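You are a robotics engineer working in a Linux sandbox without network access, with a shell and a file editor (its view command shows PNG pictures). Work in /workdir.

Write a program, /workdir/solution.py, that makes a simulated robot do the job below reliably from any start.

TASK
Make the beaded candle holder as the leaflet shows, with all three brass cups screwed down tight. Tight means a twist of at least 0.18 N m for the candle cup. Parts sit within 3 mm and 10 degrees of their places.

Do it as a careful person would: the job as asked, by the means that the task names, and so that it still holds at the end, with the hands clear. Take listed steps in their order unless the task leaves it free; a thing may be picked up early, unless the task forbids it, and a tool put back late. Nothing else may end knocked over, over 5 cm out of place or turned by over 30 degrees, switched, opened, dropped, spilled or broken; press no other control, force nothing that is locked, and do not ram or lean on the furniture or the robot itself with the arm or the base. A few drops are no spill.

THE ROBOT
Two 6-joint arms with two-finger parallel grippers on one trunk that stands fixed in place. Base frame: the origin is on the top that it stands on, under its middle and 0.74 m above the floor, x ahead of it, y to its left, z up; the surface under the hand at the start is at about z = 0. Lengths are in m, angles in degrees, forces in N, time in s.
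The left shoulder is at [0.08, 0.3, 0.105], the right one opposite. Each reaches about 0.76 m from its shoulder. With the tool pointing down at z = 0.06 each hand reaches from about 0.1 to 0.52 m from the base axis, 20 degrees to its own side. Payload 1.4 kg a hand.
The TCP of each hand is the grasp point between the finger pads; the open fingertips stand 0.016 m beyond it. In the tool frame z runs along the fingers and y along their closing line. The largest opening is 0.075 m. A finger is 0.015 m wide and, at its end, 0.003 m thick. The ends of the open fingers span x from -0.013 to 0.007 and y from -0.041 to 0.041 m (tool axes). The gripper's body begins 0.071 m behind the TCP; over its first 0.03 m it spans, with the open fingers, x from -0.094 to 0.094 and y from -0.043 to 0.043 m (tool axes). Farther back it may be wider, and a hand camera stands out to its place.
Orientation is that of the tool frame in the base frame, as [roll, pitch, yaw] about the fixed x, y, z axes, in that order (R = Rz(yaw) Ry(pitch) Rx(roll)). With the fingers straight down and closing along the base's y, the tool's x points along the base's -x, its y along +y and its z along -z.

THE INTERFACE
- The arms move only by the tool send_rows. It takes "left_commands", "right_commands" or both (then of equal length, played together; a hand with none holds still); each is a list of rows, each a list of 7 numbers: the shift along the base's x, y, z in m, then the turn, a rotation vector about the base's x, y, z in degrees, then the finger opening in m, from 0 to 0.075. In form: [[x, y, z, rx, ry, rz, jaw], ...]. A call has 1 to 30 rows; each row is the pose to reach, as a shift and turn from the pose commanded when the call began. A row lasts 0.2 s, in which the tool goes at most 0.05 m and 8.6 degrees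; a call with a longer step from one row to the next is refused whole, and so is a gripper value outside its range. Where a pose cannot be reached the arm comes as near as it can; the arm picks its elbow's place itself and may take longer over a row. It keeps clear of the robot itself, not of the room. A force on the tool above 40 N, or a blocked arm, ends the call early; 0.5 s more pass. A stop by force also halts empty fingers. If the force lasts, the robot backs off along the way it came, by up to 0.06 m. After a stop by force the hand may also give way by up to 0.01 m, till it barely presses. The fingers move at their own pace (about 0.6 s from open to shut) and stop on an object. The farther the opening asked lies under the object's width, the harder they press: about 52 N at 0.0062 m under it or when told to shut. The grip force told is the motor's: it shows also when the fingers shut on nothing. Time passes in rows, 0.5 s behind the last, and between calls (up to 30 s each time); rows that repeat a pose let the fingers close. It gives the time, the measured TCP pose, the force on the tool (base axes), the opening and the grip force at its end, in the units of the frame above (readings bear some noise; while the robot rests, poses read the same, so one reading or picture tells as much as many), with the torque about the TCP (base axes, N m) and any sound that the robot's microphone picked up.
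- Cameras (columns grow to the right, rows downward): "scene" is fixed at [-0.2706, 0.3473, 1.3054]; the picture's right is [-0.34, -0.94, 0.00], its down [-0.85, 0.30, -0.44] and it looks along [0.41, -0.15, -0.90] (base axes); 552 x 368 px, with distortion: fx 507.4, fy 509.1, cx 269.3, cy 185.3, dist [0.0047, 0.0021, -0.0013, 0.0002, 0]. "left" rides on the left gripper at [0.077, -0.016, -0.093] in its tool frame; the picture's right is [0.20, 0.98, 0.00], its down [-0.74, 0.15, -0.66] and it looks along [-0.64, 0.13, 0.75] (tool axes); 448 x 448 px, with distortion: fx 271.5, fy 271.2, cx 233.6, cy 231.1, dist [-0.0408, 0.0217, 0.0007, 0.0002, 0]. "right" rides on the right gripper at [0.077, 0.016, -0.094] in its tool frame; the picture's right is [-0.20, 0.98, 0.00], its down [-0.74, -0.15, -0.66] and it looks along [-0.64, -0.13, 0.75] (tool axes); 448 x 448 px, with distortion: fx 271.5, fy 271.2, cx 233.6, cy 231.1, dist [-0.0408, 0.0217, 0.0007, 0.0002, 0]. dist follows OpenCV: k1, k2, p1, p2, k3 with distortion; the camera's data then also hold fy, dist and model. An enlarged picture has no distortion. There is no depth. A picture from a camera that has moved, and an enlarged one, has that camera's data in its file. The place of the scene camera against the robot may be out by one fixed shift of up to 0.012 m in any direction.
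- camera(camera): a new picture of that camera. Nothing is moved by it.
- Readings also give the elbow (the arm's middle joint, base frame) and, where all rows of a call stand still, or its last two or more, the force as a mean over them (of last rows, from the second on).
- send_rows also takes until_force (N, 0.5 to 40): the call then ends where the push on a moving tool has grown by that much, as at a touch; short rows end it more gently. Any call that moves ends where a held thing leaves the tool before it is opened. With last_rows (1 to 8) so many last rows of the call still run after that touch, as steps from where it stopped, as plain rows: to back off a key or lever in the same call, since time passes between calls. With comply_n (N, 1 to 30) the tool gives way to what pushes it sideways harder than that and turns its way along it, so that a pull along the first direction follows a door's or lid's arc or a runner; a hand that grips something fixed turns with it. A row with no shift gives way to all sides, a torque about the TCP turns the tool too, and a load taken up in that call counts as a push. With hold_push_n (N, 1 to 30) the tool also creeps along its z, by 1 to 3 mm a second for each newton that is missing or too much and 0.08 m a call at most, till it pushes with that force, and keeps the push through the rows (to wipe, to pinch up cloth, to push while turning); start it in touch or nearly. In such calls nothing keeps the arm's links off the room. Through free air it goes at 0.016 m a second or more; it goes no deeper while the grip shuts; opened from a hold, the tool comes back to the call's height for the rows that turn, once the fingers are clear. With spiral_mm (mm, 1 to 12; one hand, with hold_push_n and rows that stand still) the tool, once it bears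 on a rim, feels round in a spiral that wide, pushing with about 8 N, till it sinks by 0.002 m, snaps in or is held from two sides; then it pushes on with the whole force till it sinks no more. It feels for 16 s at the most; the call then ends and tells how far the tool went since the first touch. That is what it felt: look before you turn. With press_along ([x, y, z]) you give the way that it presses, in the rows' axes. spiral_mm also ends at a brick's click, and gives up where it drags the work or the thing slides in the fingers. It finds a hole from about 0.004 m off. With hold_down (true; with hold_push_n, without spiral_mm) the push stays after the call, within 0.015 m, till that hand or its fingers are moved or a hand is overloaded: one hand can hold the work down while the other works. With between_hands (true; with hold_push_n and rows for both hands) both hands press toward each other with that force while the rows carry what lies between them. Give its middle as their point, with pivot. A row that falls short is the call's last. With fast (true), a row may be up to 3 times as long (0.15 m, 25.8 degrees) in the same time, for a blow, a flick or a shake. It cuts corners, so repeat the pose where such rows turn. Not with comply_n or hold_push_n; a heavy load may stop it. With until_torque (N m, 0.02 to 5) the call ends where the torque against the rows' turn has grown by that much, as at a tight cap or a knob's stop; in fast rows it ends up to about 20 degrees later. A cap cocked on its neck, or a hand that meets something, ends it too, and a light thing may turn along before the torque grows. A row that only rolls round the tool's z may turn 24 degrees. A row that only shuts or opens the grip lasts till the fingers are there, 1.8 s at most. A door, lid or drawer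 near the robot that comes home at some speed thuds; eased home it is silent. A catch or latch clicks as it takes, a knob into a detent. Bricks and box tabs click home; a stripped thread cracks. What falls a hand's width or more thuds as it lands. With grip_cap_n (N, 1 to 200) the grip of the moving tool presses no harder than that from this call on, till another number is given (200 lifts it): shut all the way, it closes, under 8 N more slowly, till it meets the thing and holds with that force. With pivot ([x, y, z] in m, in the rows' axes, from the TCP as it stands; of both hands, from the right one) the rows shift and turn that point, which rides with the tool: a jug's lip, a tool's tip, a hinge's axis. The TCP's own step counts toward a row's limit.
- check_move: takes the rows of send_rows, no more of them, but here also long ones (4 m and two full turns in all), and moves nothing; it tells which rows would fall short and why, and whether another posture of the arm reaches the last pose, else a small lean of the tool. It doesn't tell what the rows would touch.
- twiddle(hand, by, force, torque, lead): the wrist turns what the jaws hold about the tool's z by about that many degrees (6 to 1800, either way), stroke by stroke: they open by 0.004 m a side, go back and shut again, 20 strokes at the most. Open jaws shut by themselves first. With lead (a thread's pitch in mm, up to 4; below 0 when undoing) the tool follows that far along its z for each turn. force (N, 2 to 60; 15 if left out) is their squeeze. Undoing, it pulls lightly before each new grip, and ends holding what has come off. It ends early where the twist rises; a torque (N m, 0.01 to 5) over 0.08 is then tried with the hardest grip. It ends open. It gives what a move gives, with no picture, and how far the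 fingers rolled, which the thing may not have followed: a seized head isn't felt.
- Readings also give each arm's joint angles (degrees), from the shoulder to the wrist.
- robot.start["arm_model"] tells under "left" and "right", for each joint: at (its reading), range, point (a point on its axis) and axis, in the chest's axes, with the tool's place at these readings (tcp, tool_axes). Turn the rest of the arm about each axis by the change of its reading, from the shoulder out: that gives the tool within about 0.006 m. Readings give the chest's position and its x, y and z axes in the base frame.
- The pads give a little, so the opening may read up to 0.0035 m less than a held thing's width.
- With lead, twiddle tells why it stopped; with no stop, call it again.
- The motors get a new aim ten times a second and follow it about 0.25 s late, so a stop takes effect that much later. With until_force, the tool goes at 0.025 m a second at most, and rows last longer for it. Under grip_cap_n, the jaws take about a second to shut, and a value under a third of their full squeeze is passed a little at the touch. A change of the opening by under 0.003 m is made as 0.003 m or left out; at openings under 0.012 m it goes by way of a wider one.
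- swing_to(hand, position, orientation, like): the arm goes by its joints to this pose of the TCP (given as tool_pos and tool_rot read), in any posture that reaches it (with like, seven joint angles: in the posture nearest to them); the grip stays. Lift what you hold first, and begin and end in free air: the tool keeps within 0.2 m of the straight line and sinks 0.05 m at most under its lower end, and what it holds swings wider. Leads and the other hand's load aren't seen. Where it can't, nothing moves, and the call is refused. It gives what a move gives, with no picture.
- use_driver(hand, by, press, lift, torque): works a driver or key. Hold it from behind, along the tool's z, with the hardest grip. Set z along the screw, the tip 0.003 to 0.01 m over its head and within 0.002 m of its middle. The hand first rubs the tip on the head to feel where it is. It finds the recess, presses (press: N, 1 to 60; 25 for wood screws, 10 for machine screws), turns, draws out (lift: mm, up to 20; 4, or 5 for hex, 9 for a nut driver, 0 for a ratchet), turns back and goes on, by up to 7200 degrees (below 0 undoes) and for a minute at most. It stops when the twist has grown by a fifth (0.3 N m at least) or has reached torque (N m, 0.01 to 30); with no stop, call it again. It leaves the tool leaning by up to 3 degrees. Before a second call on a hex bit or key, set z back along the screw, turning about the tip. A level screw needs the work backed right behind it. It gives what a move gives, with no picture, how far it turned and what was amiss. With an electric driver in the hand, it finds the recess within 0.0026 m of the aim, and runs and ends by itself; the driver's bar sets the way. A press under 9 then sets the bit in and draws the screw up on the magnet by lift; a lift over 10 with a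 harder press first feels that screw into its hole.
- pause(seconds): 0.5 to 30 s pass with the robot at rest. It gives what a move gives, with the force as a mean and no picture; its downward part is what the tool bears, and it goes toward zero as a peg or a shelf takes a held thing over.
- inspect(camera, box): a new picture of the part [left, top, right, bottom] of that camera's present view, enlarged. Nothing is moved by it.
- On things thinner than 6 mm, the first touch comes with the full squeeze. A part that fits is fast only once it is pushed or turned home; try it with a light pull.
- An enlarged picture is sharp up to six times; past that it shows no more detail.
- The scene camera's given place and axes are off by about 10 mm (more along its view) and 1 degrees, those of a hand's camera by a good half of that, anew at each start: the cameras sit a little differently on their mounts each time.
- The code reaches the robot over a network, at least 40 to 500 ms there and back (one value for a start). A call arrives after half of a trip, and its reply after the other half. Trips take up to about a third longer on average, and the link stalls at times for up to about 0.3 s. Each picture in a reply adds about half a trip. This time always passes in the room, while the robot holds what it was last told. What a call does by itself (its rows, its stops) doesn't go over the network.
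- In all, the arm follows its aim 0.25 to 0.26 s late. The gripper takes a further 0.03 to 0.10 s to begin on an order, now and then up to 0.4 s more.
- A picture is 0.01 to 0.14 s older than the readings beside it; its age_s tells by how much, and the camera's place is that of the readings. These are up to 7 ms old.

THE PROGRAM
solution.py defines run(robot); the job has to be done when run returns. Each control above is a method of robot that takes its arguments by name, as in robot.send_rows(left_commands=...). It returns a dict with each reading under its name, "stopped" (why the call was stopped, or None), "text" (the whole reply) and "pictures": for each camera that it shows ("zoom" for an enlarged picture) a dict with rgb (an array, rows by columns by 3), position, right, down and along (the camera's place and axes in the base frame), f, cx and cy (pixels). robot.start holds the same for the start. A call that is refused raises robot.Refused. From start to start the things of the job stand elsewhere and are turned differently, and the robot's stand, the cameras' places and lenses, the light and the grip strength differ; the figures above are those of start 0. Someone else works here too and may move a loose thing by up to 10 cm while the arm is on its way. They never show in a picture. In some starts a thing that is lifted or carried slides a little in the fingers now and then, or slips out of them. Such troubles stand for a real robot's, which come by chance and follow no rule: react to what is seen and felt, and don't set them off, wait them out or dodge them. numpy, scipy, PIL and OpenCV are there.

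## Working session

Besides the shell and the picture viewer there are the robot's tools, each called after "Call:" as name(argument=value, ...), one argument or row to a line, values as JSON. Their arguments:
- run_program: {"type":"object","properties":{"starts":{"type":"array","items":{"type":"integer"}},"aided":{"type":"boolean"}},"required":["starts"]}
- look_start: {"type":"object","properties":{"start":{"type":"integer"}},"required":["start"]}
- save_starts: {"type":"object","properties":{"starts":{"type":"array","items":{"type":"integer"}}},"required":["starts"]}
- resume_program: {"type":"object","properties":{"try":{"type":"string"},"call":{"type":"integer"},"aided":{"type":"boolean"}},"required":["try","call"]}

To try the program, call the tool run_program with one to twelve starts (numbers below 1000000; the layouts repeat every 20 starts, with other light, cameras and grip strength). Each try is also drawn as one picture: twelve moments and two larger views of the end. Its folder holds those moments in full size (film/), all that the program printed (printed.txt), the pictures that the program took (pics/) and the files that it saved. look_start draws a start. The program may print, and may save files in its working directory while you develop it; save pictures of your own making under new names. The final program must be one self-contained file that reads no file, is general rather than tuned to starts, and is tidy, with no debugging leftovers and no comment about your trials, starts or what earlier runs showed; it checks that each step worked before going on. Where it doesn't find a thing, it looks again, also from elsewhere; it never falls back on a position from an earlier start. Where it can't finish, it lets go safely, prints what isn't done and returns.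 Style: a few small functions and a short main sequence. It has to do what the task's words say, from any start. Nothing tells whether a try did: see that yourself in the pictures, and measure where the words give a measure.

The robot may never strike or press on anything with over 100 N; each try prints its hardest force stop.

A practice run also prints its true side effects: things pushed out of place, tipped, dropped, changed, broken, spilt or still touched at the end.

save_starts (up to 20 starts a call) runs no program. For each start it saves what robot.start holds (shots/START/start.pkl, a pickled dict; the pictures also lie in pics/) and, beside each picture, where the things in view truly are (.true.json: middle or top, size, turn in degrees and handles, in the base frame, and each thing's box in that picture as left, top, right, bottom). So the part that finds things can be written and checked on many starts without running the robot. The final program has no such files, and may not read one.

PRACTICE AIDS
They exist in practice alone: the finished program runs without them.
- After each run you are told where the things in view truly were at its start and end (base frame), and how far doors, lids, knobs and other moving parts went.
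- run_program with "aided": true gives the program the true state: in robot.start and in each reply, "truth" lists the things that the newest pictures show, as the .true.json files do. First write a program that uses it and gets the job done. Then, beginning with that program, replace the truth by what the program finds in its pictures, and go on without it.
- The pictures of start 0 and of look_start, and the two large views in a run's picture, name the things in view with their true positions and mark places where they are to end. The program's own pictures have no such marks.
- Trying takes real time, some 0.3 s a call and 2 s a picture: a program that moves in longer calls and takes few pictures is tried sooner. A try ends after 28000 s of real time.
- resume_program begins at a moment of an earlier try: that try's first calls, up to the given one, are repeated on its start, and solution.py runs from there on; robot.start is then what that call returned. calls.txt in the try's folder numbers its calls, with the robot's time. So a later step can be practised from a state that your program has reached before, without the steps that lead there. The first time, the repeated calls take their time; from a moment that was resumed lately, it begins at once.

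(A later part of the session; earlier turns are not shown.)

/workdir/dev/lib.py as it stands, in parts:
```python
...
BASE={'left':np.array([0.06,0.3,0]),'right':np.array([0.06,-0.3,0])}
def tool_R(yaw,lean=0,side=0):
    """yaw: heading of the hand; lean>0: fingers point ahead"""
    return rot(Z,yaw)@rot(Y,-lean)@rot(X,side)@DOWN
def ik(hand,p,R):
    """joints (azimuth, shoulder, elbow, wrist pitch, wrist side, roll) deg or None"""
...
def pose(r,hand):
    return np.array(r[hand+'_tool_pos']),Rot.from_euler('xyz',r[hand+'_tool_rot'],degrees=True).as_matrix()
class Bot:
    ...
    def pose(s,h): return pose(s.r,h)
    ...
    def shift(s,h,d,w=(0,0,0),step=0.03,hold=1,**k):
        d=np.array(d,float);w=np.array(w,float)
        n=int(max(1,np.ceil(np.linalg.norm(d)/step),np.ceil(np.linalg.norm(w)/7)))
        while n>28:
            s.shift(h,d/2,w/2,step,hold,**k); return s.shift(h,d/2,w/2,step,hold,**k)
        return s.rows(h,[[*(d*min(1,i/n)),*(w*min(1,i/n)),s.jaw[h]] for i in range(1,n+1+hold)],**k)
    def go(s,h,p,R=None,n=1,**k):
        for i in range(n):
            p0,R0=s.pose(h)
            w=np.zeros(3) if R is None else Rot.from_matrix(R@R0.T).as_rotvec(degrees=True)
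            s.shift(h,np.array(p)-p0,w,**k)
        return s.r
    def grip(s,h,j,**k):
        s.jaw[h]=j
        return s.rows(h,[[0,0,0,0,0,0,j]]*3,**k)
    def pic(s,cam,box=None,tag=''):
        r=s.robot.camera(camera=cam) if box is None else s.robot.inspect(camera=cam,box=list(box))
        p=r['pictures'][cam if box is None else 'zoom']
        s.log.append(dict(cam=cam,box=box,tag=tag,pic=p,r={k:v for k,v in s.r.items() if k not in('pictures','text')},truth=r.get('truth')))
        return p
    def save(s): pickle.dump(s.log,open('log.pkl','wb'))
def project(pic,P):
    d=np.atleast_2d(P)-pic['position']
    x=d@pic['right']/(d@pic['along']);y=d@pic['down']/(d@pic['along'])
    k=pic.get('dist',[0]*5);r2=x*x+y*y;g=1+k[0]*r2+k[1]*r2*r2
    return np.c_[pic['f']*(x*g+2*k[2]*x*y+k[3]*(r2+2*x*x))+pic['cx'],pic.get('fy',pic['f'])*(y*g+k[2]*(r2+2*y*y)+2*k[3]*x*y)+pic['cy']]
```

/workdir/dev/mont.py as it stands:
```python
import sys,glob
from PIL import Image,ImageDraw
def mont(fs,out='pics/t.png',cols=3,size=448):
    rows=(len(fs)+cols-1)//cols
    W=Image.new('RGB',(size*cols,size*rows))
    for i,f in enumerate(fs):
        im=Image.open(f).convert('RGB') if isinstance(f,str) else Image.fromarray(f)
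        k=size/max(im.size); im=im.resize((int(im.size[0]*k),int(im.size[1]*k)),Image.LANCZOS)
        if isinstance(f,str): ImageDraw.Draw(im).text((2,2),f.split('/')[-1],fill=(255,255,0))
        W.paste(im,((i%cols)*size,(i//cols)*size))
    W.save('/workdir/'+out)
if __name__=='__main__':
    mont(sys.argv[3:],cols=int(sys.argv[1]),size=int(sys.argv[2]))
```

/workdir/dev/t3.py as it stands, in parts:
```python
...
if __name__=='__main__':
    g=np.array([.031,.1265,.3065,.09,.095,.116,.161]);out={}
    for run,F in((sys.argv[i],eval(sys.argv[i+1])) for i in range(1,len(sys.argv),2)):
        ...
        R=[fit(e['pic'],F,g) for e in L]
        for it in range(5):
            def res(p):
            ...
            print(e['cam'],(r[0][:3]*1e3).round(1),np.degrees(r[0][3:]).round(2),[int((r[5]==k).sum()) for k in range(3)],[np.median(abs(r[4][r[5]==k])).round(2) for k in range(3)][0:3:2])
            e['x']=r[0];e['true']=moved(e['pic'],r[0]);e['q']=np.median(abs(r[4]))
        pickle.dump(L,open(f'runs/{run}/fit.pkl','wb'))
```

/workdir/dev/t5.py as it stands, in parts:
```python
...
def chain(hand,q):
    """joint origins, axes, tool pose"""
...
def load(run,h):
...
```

```bash
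cd /workdir; sed -i "s/e\['x'\]=r\[0\];/e['meas']=(samples(F,g)[0][r[1]],r[2][r[1]],r[3][r[1]],r[5]);e['x']=r[0];/; s/for it in range(5):/for it in range(1):/; s/g=np.array(\[.031,.1265,.3065,.09,/g=np.array([.032,.1272,.3081,.0904,/" dev/t3.py; python3 dev/t3.py 005_start4 "(.355,.135)" 005_start12 "(.305,.085)" 2>&1 | grep -v -e left -e right
cat > dev/t6.py <<'E'
from t5 import *
def campose(h,e,x,mode):
    dq=x[:6].copy()
    if 'tau' in mode: dq+=x[18:24]*e['tau']
    if 'dir' in mode: dq+=x[24:30]*e['dq']
    if 'sign' in mode: dq+=x[24:30]*np.tanh(e['tau']/.05)
    if 'gain' in mode: dq+=x[30:36]*e['q']/57
    _,_,p,R=chain(h,e['q']+dq)
    if 'alpha' in mode:
        p0=chain(h,e['q'])[2];p=p0+(p-p0)*(1+x[15]*.1)
    if 'base' in mode: p=p+x[12:15]*1e-3
    if 'tilt' in mode:
        B=Rot.from_rotvec([x[16],x[17],0],degrees=True).as_matrix();p=B@(p-BASE[h])+BASE[h];R=B@R
    c=p+R@(e['mp']+x[6:9]*1e-3);Rc=R@Rot.from_rotvec(x[9:12],degrees=True).as_matrix()@e['mR']
    return dict(e['pic'],position=c,right=Rc[:,0],down=Rc[:,1],along=Rc[:,2])
def resid(q,e):
    P,t,n,K=e['meas'];return ((project(q,P)-t)*n).sum(1)
if __name__=='__main__':
 import sys
 for mode in sys.argv[1:]:
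  print(mode)
  for run in ('005_start4','005_start12'):
    for h in BASE:
        L=load(run,h)
        for e in L:
            k=abs(resid(e['true'],e))<.7;e['meas']=tuple(a[k][::3] for a in e['meas'])
        res=lambda x:np.concatenate([resid(campose(h,e,x,mode),e) for e in L]+[x*.1])
        x=least_squares(res,np.zeros(36)).x
        print(run[4:],h,'rms %.2f (%.2f)'%(res(x).std(),np.concatenate([resid(e['true'],e) for e in L]).std()),'off',x[:6].round(1),'mount',x[6:12].round(1),*[x[i:i+6].round(2) for i in(12,18,24,30) if abs(x[i:i+6]).max()>1e-3])
E
python3 dev/t6.py off base alpha base+alpha base+tilt base+tau base+dir base+sign base+gain base+tau+dir
```

```text
[0.0322 0.1274 0.3083 0.0906 0.095  0.116  0.161 ]
[0.0321 0.1272 0.3081 0.0904 0.095  0.116  0.161 ]
off
start4 left rms 0.67 (0.25) off [ 0.3 -0.2  0.5 -0.1 -0.4 -2.6] mount [ -2.6  -1.7 -10.3  -0.3  -0.3   0.2]
start4 right rms 0.84 (0.24) off [-0.2 -0.3  0.8 -1.2  1.2 10. ] mount [  2.  -11.7   0.3   1.3  -0.6 -11.5]
start12 left rms 1.96 (0.23) off [  1.7   2.8  -1.2   4.4  -0.4 -72.6] mount [-78.  127.6  -7.4   0.    0.3  74.5]
start12 right rms 1.17 (0.23) off [ 0.5 -0.8  1.6 -2.9  1.  24.4] mount [  7.2 -47.6  -8.4   0.9  -0.6 -23.8]
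base
start4 left rms 0.57 (0.25) off [-0.1 -0.3  0.3 -0.  -0.5 -0.8] mount [-3.7 -8.  -9.7 -0.5 -0.2 -1.9] [ 1.49  3.84 -0.32  0.    0.    0.  ]
start4 right rms 0.73 (0.24) off [-0.3  0.   1.2 -2.1  1.   6. ] mount [-0.6 -3.8  1.9  1.2 -0.2 -7.5] [-5.66 -2.88  6.17  0.    0.    0.  ]
start12 left rms 0.82 (0.23) off [-0.4  0.   0.7  4.9 -0.9 15.3] mount [ -7.3 -35.1  -9.7  -0.8   0.1 -14.9] [24.17  6.32 -5.63  0.    0.    0.  ]
start12 right rms 0.67 (0.23) off [-0.3  0.4  0.  -2.7  0.7  9.3] mount [  8.7 -15.4  -4.8   0.7   0.   -9.1] [-11.8   -2.65   3.56   0.     0.     0.  ]
alpha
start4 left rms 0.67 (0.25) off [ 0.2 -0.1  0.2 -0.  -0.4 -2.6] mount [ -2.7  -0.1 -10.4  -0.3  -0.3   0.1] [0.   0.   0.   8.11 0.   0.  ]
start4 right rms 0.83 (0.24) off [-0.1 -0.   0.1 -0.4  0.8  5.7] mount [  2.6 -12.9   0.4   1.   -0.9  -7.1] [ 0.    0.    0.   19.17  0.    0.  ]
start12 left rms 1.96 (0.23) off [  1.8   2.7  -1.    4.3  -0.4 -75.5] mount [-82.1 127.6  -7.3   0.1   0.3  77.5] [-0.    0.    0.   -0.54  0.    0.  ]
start12 right rms 1.15 (0.23) off [ 0.7 -0.8  2.1 -3.7  1.1 29.9] mount [  5.5 -49.3  -8.8   1.2  -0.5 -29.1] [ 0.    0.    0.   -3.75  0.    0.  ]
base+alpha
start4 left rms 0.56 (0.25) off [-0.1 -0.1  0.1  0.  -0.4 -0.5] mount [-3.8 -7.7 -9.7 -0.4 -0.2 -2.2] [ 1.48  3.82 -0.43  7.77  0.    0.  ]
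start4 right rms 0.72 (0.24) off [-0.2 -0.   0.6 -1.2  0.8  5.3] mount [ 0.5 -6.7  2.3  1.1 -0.4 -6.7] [-5.14 -3.4   5.81  9.15  0.    0.  ]
start12 left rms 0.82 (0.23) off [-0.4 -0.   0.8  4.9 -0.9 15.3] mount [ -7.3 -35.   -9.7  -0.8   0.  -14.9] [24.16  6.33 -5.64 -0.1   0.    0.  ]
start12 right rms 0.67 (0.23) off [-0.3  0.5 -0.  -2.8  0.7  9.6] mount [  8.5 -15.5  -4.9   0.7   0.   -9.4] [-11.72  -2.6    3.78  -0.68   0.     0.  ]
base+tilt
start4 left rms 0.46 (0.25) off [ 0.2  0.3  0.6 -0.4 -0.5 -3.5] mount [ -4.4   1.  -10.7   0.1   0.    0.8] [ 1.13  2.35 -1.71 -0.    0.23 -1.11]
start4 right rms 0.62 (0.24) off [-0.6  0.3  0.8 -1.8  1.1 -0.3] mount [-1.5  6.2  0.9  0.6 -0.3 -1.2] [-5.94 -1.17  4.47  0.   -0.37 -0.8 ]
start12 left rms 0.60 (0.23) off [ 0.2  0.2  1.3  4.3 -1.   6.7] mount [ -0.7 -11.3 -10.5   0.5   0.   -6.2] [23.5   5.73 -5.12  0.    1.01 -1.22]
start12 right rms 0.59 (0.23) off [-0.5  0.3  0.4 -2.9  0.8  7.9] mount [  8.9 -15.1  -5.1   0.2  -0.   -7.7] [-11.97  -1.38   3.89  -0.    -0.38  -0.6 ]
base+tau
start4 left rms 0.55 (0.25) off [-0.1  0.6 -4.4  1.9 -0.5 -1. ] mount [-3.6 -7.6 -9.5 -0.6 -0.3 -1.7] [ 1.33  3.81 -7.49  0.   -0.   -0.  ] [-0.   -0.05  0.46 -0.47  0.05  3.75]
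start4 right rms 0.71 (0.24) off [-0.3  0.3 -2.4 -0.5  1.   6.3] mount [-1.5 -4.  -0.1  1.2 -0.  -7.7] [-4.54 -2.28 -1.28  0.   -0.    0.  ] [-0.   -0.02  0.39 -0.7  -0.33  1.62]
start12 left rms 0.81 (0.23) off [-0.4  0.6 -1.6  6.  -0.9 16.2] mount [ -7.9 -36.7 -10.4  -0.8   0.  -15.7] [ 24.23   6.11 -10.09   0.    -0.     0.  ] [ 0.   -0.07  0.21 -0.49 -0.05 -3.39]
start12 right rms 0.66 (0.23) off [-0.3 -0.2  1.7 -3.6  0.7  9.8] mount [  8.6 -16.5  -3.4   0.7   0.1  -9.7] [-11.84  -2.79   7.52  -0.     0.    -0.  ] [-0.    0.03 -0.12  0.39  0.33 -3.26]
base+dir
start4 left rms 0.48 (0.25) off [-0.  -0.   0.1 -0.1 -0.6  0.1] mount [-4.5 -9.7 -9.8 -0.5 -0.2 -2.8] [ 0.05  4.12 -0.84  0.   -0.   -0.  ] [-0.1  -0.04 -0.    0.   -0.01 -0.06]
start4 right rms 0.54 (0.24) off [-0.1  0.2  1.2 -2.5  0.9  7.5] mount [-1.4 -6.7  1.3  1.1 -0.1 -8.8] [-6.45 -5.08  6.19 -0.    0.   -0.  ] [-0.11 -0.02 -0.03  0.   -0.04  0.01]
start12 left rms 0.57 (0.23) off [-0.4  0.2  0.8  4.5 -1.   2.9] mount [  1.9 -10.4  -7.6  -0.9  -0.1  -2.5] [23.09  7.79 -2.72 -0.    0.   -0.  ] [-0.21 -0.05 -0.01  0.01 -0.04 -0.07]
start12 right rms 0.46 (0.23) off [-0.3  0.8 -0.6 -2.5  0.7  6.5] mount [ 8.8 -9.2 -6.2  0.6  0.  -6.4] [-12.28  -3.11   2.03   0.     0.    -0.  ] [-0.11 -0.03 -0.01 -0.01 -0.02  0.  ]
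base+sign
start4 left rms 0.56 (0.25) off [-0.1 -0.1  0.2  0.  -0.5 -0.6] mount [-3.7 -8.3 -9.5 -0.5 -0.3 -2. ] [ 1.46  3.75 -0.12  0.    0.    0.  ] [-0.   -0.14  0.18 -0.07  0.    0.21]
start4 right rms 0.73 (0.24) off [-0.3 -0.1  0.6 -1.   1.   8.1] mount [ 0.2 -8.5  3.7  1.2 -0.2 -9.6] [-5.68 -2.49  7.8  -0.    0.   -0.  ] [ 0.   -0.06  0.64 -1.02  0.06  0.04]
start12 left rms 0.81 (0.23) off [-0.4 -0.   0.3  2.7 -1.  17.3] mount [ -8.9 -39.3  -8.   -0.8   0.1 -16.9] [24.68  6.37 -4.65 -0.    0.    0.  ] [-0.   -0.    0.27  2.41  0.07 -0.16]
start12 right rms 0.66 (0.23) off [-0.3  0.2  0.1 -1.4  0.7  9.9] mount [  8.4 -16.5  -6.2   0.7   0.   -9.7] [-11.82  -2.95   3.23  -0.    -0.     0.  ] [ 0.    0.22  0.1  -1.53 -0.06 -0.15]
base+gain
start4 left rms 0.55 (0.25) off [-0.1  0.1 -1.3  0.8 -0.5 -2.3] mount [-3.  -4.9 -8.  -0.5 -0.3 -0.4] [ 1.19  3.9  -1.5   0.   -0.    0.  ] [-0.03  0.46  0.4  -0.1  -0.25 -0.06]
start4 right rms 0.71 (0.24) off [ 0.2  0.4  1.2 -2.3  1.   6.6] mount [-1.  -4.7  3.9  1.2 -0.1 -8. ] [-7.27 -5.76  9.35 -0.   -0.   -0.  ] [-0.47 -0.24 -0.08 -0.12 -0.41 -0.01]
start12 left rms 0.80 (0.23) off [-0.3  0.5 -1.4  6.6 -1.  16.6] mount [ -7.1 -38.   -3.1  -0.8  -0.2 -16.2] [24.08  6.03 -4.12  0.    0.    0.  ] [-0.06 -0.01  0.32 -0.29 -1.09  0.1 ]
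start12 right rms 0.65 (0.23) off [-0.2  0.7 -0.6 -2.5  0.8 11.1] mount [  8.7 -19.3  -5.5   0.7  -0.  -11. ] [-12.24  -3.42   3.11   0.    -0.    -0.  ] [-0.12  0.08  0.18 -0.08  0.19  0.19]
base+tau+dir
start4 left rms 0.46 (0.25) off [-0.   1.1 -5.3  2.1 -0.6 -0.2] mount [ -4.5  -8.9 -10.4  -0.5  -0.2  -2.3] [-0.4   4.13 -9.65 -0.    0.   -0.  ] [-0.   -0.07  0.51 -0.62 -0.22  1.56] [-0.1  -0.04 -0.01 -0.   -0.02 -0.06]
start4 right rms 0.53 (0.24) off [-0.1  1.4 -2.6 -0.7  0.9  7.9] mount [-1.4 -7.3 -1.5  1.2 -0.2 -9.2] [-5.9  -5.25 -0.84  0.    0.    0.  ] [-0.   -0.06  0.34 -0.74 -0.85  0.1 ] [-0.11 -0.01 -0.02  0.   -0.04  0.01]
start12 left rms 0.56 (0.23) off [-0.4  0.7 -1.2  5.3 -1.   2.3] mount [ 2.2 -9.  -8.2 -0.9 -0.1 -2. ] [22.85  7.8  -6.16 -0.   -0.    0.  ] [ 0.   -0.06  0.21 -0.3  -0.25  7.55] [-0.21 -0.04 -0.02  0.01 -0.04 -0.02]
start12 right rms 0.46 (0.23) off [-0.3  0.   2.6 -3.9  0.7  6.6] mount [ 8.8 -9.4 -5.4  0.6  0.  -6.5] [-12.31  -3.12   7.44   0.     0.     0.  ] [ 0.    0.04 -0.29  0.43  0.23 -2.42] [-0.11 -0.03 -0.   -0.01 -0.02 -0.01]
```

```bash
cd /workdir; python3 dev/t6.py base+tilt+dir base+tilt+dir+tau | cut -c1-230
cat > dev/t7.py <<'E'
from lib import *
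from mont import mont
L=pickle.load(open('runs/005_start12/log.pkl','rb'))
ims=[]
for e in L:
    if e['tag']=='fingerz':
        h=e['cam'];p,R=pose(e['r'],h);o=e['r'][h+'_opening'];print(o,e['pic']['f'],e['pic']['cx'])
        im=(255*(e['pic']['rgb']/255)**.6).astype('u1')
        for s in(-1,1):
            for x,z in((0,0),(0,.016),(.007,.016),(-.013,.016)):
                u=project(e['pic'],p+R@[x,s*o/2,z])[0];cv2.circle(im,tuple(map(int,u.round())),2,(255,0,0) if z else (0,255,0),-1)
        ims.append(im)
mont(ims,cols=4)
E
python3 dev/t7.py
```

```text
base+tilt+dir
start4 left rms 0.33 (0.25) off [ 0.2  0.8  0.2 -0.3 -0.5 -2.5] mount [ -5.5  -0.5 -11.    0.2   0.1  -0.1] [-0.16  2.75 -3.23 -0.    0.18 -1.32] [-0.11 -0.   -0.   -0.   -0.01 -0.02]
start4 right rms 0.39 (0.24) off [-0.4  0.7  0.7 -2.1  1.   0.4] mount [-2.4  5.1  0.6  0.6 -0.2 -1.7] [-6.29 -3.72  4.2   0.   -0.32 -0.87] [-0.11  0.01 -0.    0.   -0.06 -0.  ]
start12 left rms 0.39 (0.23) off [-0.   0.5  1.4  4.1 -1.  -0.5] mount [ 2.3  1.7 -9.   0.1  0.   0.9] [23.06  6.89 -3.14  0.    0.65 -1.11] [-0.17 -0.03 -0.01  0.01 -0.03 -0.05]
start12 right rms 0.32 (0.23) off [-0.6  0.6 -0.2 -2.7  0.8  4.9] mount [ 8.6 -8.5 -6.5  0.1  0.  -4.8] [-12.44  -1.89   2.24   0.    -0.38  -0.66] [-0.11 -0.01 -0.01 -0.01 -0.04 -0.02]
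base+tilt+dir+tau
start4 left rms 0.31 (0.25) off [ 0.2  1.5 -3.   0.9 -0.5 -1.6] mount [-5.  -2.5 -6.4  0.1  0.1 -1. ] [-0.31  2.95 -4.07 -0.    0.09 -1.49] [ 0.   -0.03  0.3   0.04  1.39  0.98] [-0.11  0.   -0.   -0.01 -0.01 -0.01]
start4 right rms 0.38 (0.24) off [-0.4  1.1 -1.7 -1.1  1.   1.7] mount [-1.9  2.1  3.   0.5 -0.2 -3. ] [-5.93 -3.43  2.5   0.   -0.18 -1.  ] [-0.   -0.01  0.26 -0.11  0.86  1.73] [-0.11  0.01 -0.    0.01 -0.06 -0.  ]
start12 left rms 0.37 (0.23) off [-0.   0.8 -0.1  4.8 -1.   0.5] mount [ 2.5 -0.2 -6.6  0.1 -0.  -0.1] [23.16  6.99 -3.44  0.    0.67 -1.15] [ 0.   -0.03  0.13 -0.07  0.98  7.23] [-0.17 -0.02 -0.01  0.   -0.02  0.01]
start12 right rms 0.32 (0.23) off [-0.6  0.7 -0.9 -2.5  0.8  4.6] mount [ 8.9 -8.  -2.6  0.1  0.1 -4.5] [-12.34  -1.68   4.14   0.    -0.22  -0.83] [0.   0.01 0.08 0.22 1.25 1.29] [-0.11 -0.01 -0.01 -0.01 -0.03 -0.01]
0.0751 601.4 232.1
0.0499 601.4 232.1
0.0299 601.4 232.1
0.0 601.4 232.1
0.0751 601.4 232.1
0.0499 601.4 232.1
0.0299 601.4 232.1
0.0 601.4 232.1
```

View /workdir/pics/t.png

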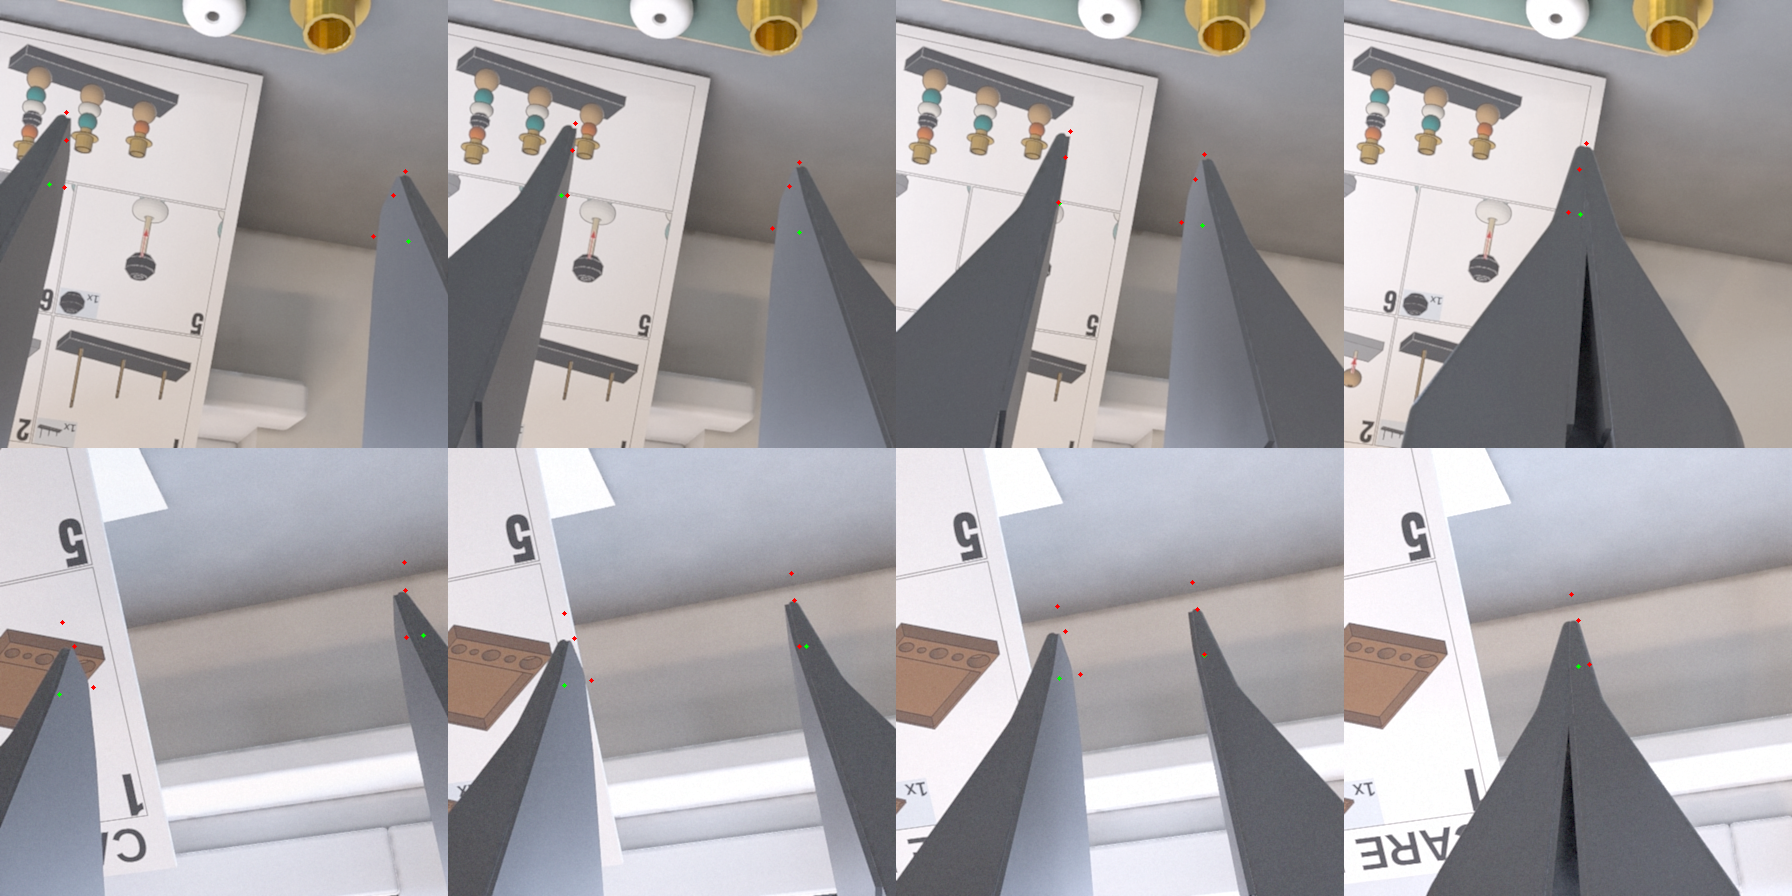

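```bash
cd /workdir; cat > dev/e3.py <<'E'
def run(robot):
    b=Bot(robot);h='left'
    sc=robot.start['pictures']['scene']
    b.go(h,[0.37,0.3,0.15],tool_R(0,12))
    b.go(h,[0.3,0.27,0.23],tool_R(0,25))
    p=np.array([0.27,0.14,0.22])
    b.go(h,p,tool_R(-35,20))
    v=p+[0,0,.06]-sc['position'];v/=np.linalg.norm(v)
    z=-Z+v*v[2];z/=np.linalg.norm(z)
    def shots(R,tag):
        print(ik(h,p,R))
        b.go(h,p,R,n=2)
        pp,RR=b.pose(h)
        u=project(sc,pp-RR[:,2]*.08)[0];b.pic('scene',[int(u[0]-95),int(max(0,u[1]-85)),int(u[0]+95),int(u[1]+75)],tag=tag)
        u=project(sc,pp-RR[:,2]*.02)[0];b.pic('scene',[int(u[0]-45),int(u[1]-35),int(u[0]+45),int(u[1]+35)],tag=tag)
    b.grip(h,0.)
    shots(np.c_[np.cross(v,z),v,z],'side')
    b.grip(h,0.04)
    shots(np.c_[-v,np.cross(z,-v),z],'back')
    b.save()
E
cat dev/lib.py dev/e3.py > solution.py
```

```text
(no output)
```

Call:
run_program(
  starts=[1],
)

```text
start 1: the program ran to its end; ended at 13 s after 13 calls; force stops 0; side effects: none; picture: runs/006_start1/film.png
truly, at the start (base frame, m): large bead middle [0.464, -0.117, 0.029], turned 96.0 degrees; small bead middle [0.298, 0.412, 0.023], turned -131.0 degrees; large bead middle [0.334, 0.325, 0.029], turned 81.0 degrees; disc bead middle [0.201, -0.06, 0.008], turned -71.0 degrees; round bead middle [0.209, 0.301, 0.013], turned -44.0 degrees; large bead middle [0.525, -0.112, 0.017], turned 2.0 degrees; round bead middle [0.18, -0.17, 0.013], turned 54.0 degrees; disc bead middle [0.434, 0.409, 0.02], turned 71.0 degrees; small bead middle [0.349, -0.162, 0.023], turned -117.0 degrees; candle cup middle [0.462, 0.325, 0.03], turned 100.0 degrees; candle cup middle [0.442, -0.011, 0.03], turned -155.0 degrees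; candle cup middle [0.23, 0.052, 0.03], turned -38.0 degrees; slate foot middle [0.355, 0.135, 0.086], turned -90.0 degrees; candle board middle [0.355, 0.135, 0.006], turned -90.0 degrees; candle holder leaflet middle [0.617, 0.144, 0.133], turned -93.0 degrees; care kit leaflet middle [0.464, -0.565, 0.133], turned -90.0 degrees
truly, at the end (base frame, m): large bead middle [0.464, -0.117, 0.029], turned 96.0 degrees; small bead middle [0.298, 0.412, 0.023], turned -131.0 degrees; large bead middle [0.334, 0.325, 0.029], turned 81.0 degrees; disc bead middle [0.201, -0.06, 0.008], turned -71.0 degrees; round bead middle [0.209, 0.301, 0.013], turned -44.0 degrees; large bead middle [0.525, -0.112, 0.017], turned 2.0 degrees; round bead middle [0.18, -0.17, 0.013], turned 54.0 degrees; disc bead middle [0.434, 0.409, 0.02], turned 71.0 degrees; small bead middle [0.349, -0.162, 0.023], turned -117.0 degrees; candle cup middle [0.462, 0.325, 0.03], turned 100.0 degrees; candle cup middle [0.442, -0.011, 0.03], turned -155.0 degrees; candle cup middle [0.23, 0.052, 0.03], turned -38.0 degrees; slate foot middle [0.355, 0.135, 0.086], turned -90.0 degrees; candle board middle [0.355, 0.135, 0.006], turned -90.0 degrees; care kit leaflet middle [0.464, -0.565, 0.133], turned -90.0 degrees; candle holder leaflet middle [0.617, 0.144, 0.133], turned -93.0 degrees
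[-26.0396  18.5315  65.1742 106.8072 -24.1977  24.3582]
left hand out of reach, approached as far as the arm can row 3 (row 3: joint 4 at its end (1 is at the shoulder); short by 0.001 m and 4.0 degrees)
left hand out of reach, approached as far as the arm can row 1 (row 1: joint 4 at its end (1 is at the shoulder); short by 0.001 m and 5.0 degrees)
[-16.0461  13.0437  77.1943 104.4472 -22.0111 -55.0368]
left hand out of reach, approached as far as the arm can row 1 (row 1: joint 4 at its end (1 is at the shoulder); short by 0.002 m and 3.0 degrees)
left hand out of reach, approached as far as the arm can row 1 (row 1: joint 4 at its end (1 is at the shoulder); short by 0.002 m and 3.0 degrees)
```

```bash
cd /workdir; cat > dev/e3.py <<'E'
def run(robot):
    b=Bot(robot);h='left'
    b.go(h,[0.37,0.3,0.15],tool_R(0,12))
    b.go(h,[0.3,0.27,0.23],tool_R(0,25))
    p=np.array([0.29,0.2,0.21])
    b.go('right',[0.35,-0.22,0.18],tool_R(10,20))
    b.go('right',[0.3,-0.15,0.28],tool_R(45,45))
    b.go('right',[0.27,0.02,0.30],tool_R(90,68),n=2)
    def shots(R,tag):
        b.go(h,p,R,n=2)
        pp,RR=b.pose(h)
        sc=b.pic('right')
        u=project(sc,pp-RR[:,2]*.08)[0];b.pic('right',[int(u[0]-130),int(max(0,u[1]-130)),int(u[0]+130),int(u[1]+130)],tag=tag)
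        u=project(sc,pp-RR[:,2]*.02)[0];b.pic('right',[int(u[0]-50),int(max(0,u[1]-50)),int(u[0]+50),int(u[1]+50)],tag=tag)
    b.grip(h,0.)
    shots(tool_R(0,20),'side')
    b.grip(h,0.04)
    shots(tool_R(-90,0,20),'front')
    b.save()
E
cat dev/lib.py dev/e3.py > solution.py
```

```text
(no output)
```

Call:
run_program(
  starts=[1],
)

```text
start 1: the program ran to its end; ended at 22 s after 18 calls; force stops 0; side effects: none; picture: runs/007_start1/film.png
truly, at the start (base frame, m): large bead middle [0.464, -0.117, 0.029], turned 96.0 degrees; small bead middle [0.298, 0.412, 0.023], turned -131.0 degrees; large bead middle [0.334, 0.325, 0.029], turned 81.0 degrees; disc bead middle [0.201, -0.06, 0.008], turned -71.0 degrees; round bead middle [0.209, 0.301, 0.013], turned -44.0 degrees; large bead middle [0.525, -0.112, 0.017], turned 2.0 degrees; round bead middle [0.18, -0.17, 0.013], turned 54.0 degrees; disc bead middle [0.434, 0.409, 0.02], turned 71.0 degrees; small bead middle [0.349, -0.162, 0.023], turned -117.0 degrees; candle cup middle [0.462, 0.325, 0.03], turned 100.0 degrees; candle cup middle [0.442, -0.011, 0.03], turned -155.0 degrees; candle cup middle [0.23, 0.052, 0.03], turned -38.0 degrees; slate foot middle [0.355, 0.135, 0.086], turned -90.0 degrees; candle board middle [0.355, 0.135, 0.006], turned -90.0 degrees; candle holder leaflet middle [0.617, 0.144, 0.133], turned -93.0 degrees; care kit leaflet middle [0.464, -0.565, 0.133], turned -90.0 degrees
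truly, at the end (base frame, m): large bead middle [0.464, -0.117, 0.029], turned 96.0 degrees; small bead middle [0.298, 0.412, 0.023], turned -131.0 degrees; large bead middle [0.334, 0.325, 0.029], turned 81.0 degrees; disc bead middle [0.201, -0.06, 0.008], turned -71.0 degrees; round bead middle [0.209, 0.301, 0.013], turned -44.0 degrees; large bead middle [0.525, -0.112, 0.017], turned 2.0 degrees; round bead middle [0.18, -0.17, 0.013], turned 54.0 degrees; disc bead middle [0.434, 0.409, 0.02], turned 71.0 degrees; small bead middle [0.349, -0.162, 0.023], turned -117.0 degrees; candle cup middle [0.462, 0.325, 0.03], turned 100.0 degrees; candle cup middle [0.442, -0.011, 0.03], turned -155.0 degrees; candle cup middle [0.23, 0.052, 0.03], turned -38.0 degrees; slate foot middle [0.355, 0.135, 0.086], turned -90.0 degrees; candle board middle [0.355, 0.135, 0.006], turned -90.0 degrees; candle holder leaflet middle [0.617, 0.144, 0.133], turned -93.0 degrees
```

```bash
cd /workdir; cat > dev/t8.py <<'E'
from lib import *
from mont import mont
L=pickle.load(open('runs/007_start1/log.pkl','rb'))
ims=[]
for e in L:
    if not e['tag']: continue
    p,R=pose(e['r'],'left');big=e['box'][2]-e['box'][0]>150
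    k=.0004 if big else .00012;c=(-.0,-.09) if big else (0,-.02)
    a,z=np.meshgrid((np.arange(800)-400)*k+c[0],(np.arange(800)-400)*k+c[1])
    P=p+a.reshape(-1,1)*R[:,0 if e['tag']=='side' else 1]+z.reshape(-1,1)*R[:,2]
    u=project(e['pic'],P).reshape(800,800,2).astype('f4')
    im=cv2.remap((255*(e['pic']['rgb']/255)**.6).astype('u1'),u[...,0],u[...,1],cv2.INTER_CUBIC)
    st=.02 if big else .005
    for g in np.arange(-20,20)*st:
        for ax in(0,1):
            i=int(round((g-c[ax])/k+400))
            if 0<=i<800:
                if ax: im[i,::3]=(255,0,0) if abs(g)>1e-6 else (0,0,255);cv2.putText(im,'%d'%round(g*1e3),(2,i),0,.45,(0,0,255))
                else: im[::3,i]=(255,0,0) if abs(g)>1e-6 else (0,0,255);cv2.putText(im,'%d'%round(g*1e3),(i,12),0,.45,(0,0,255))
    ims.append(im)
mont(ims,cols=2,size=760)
E
python3 dev/t8.py
```

```text
(no output)
```

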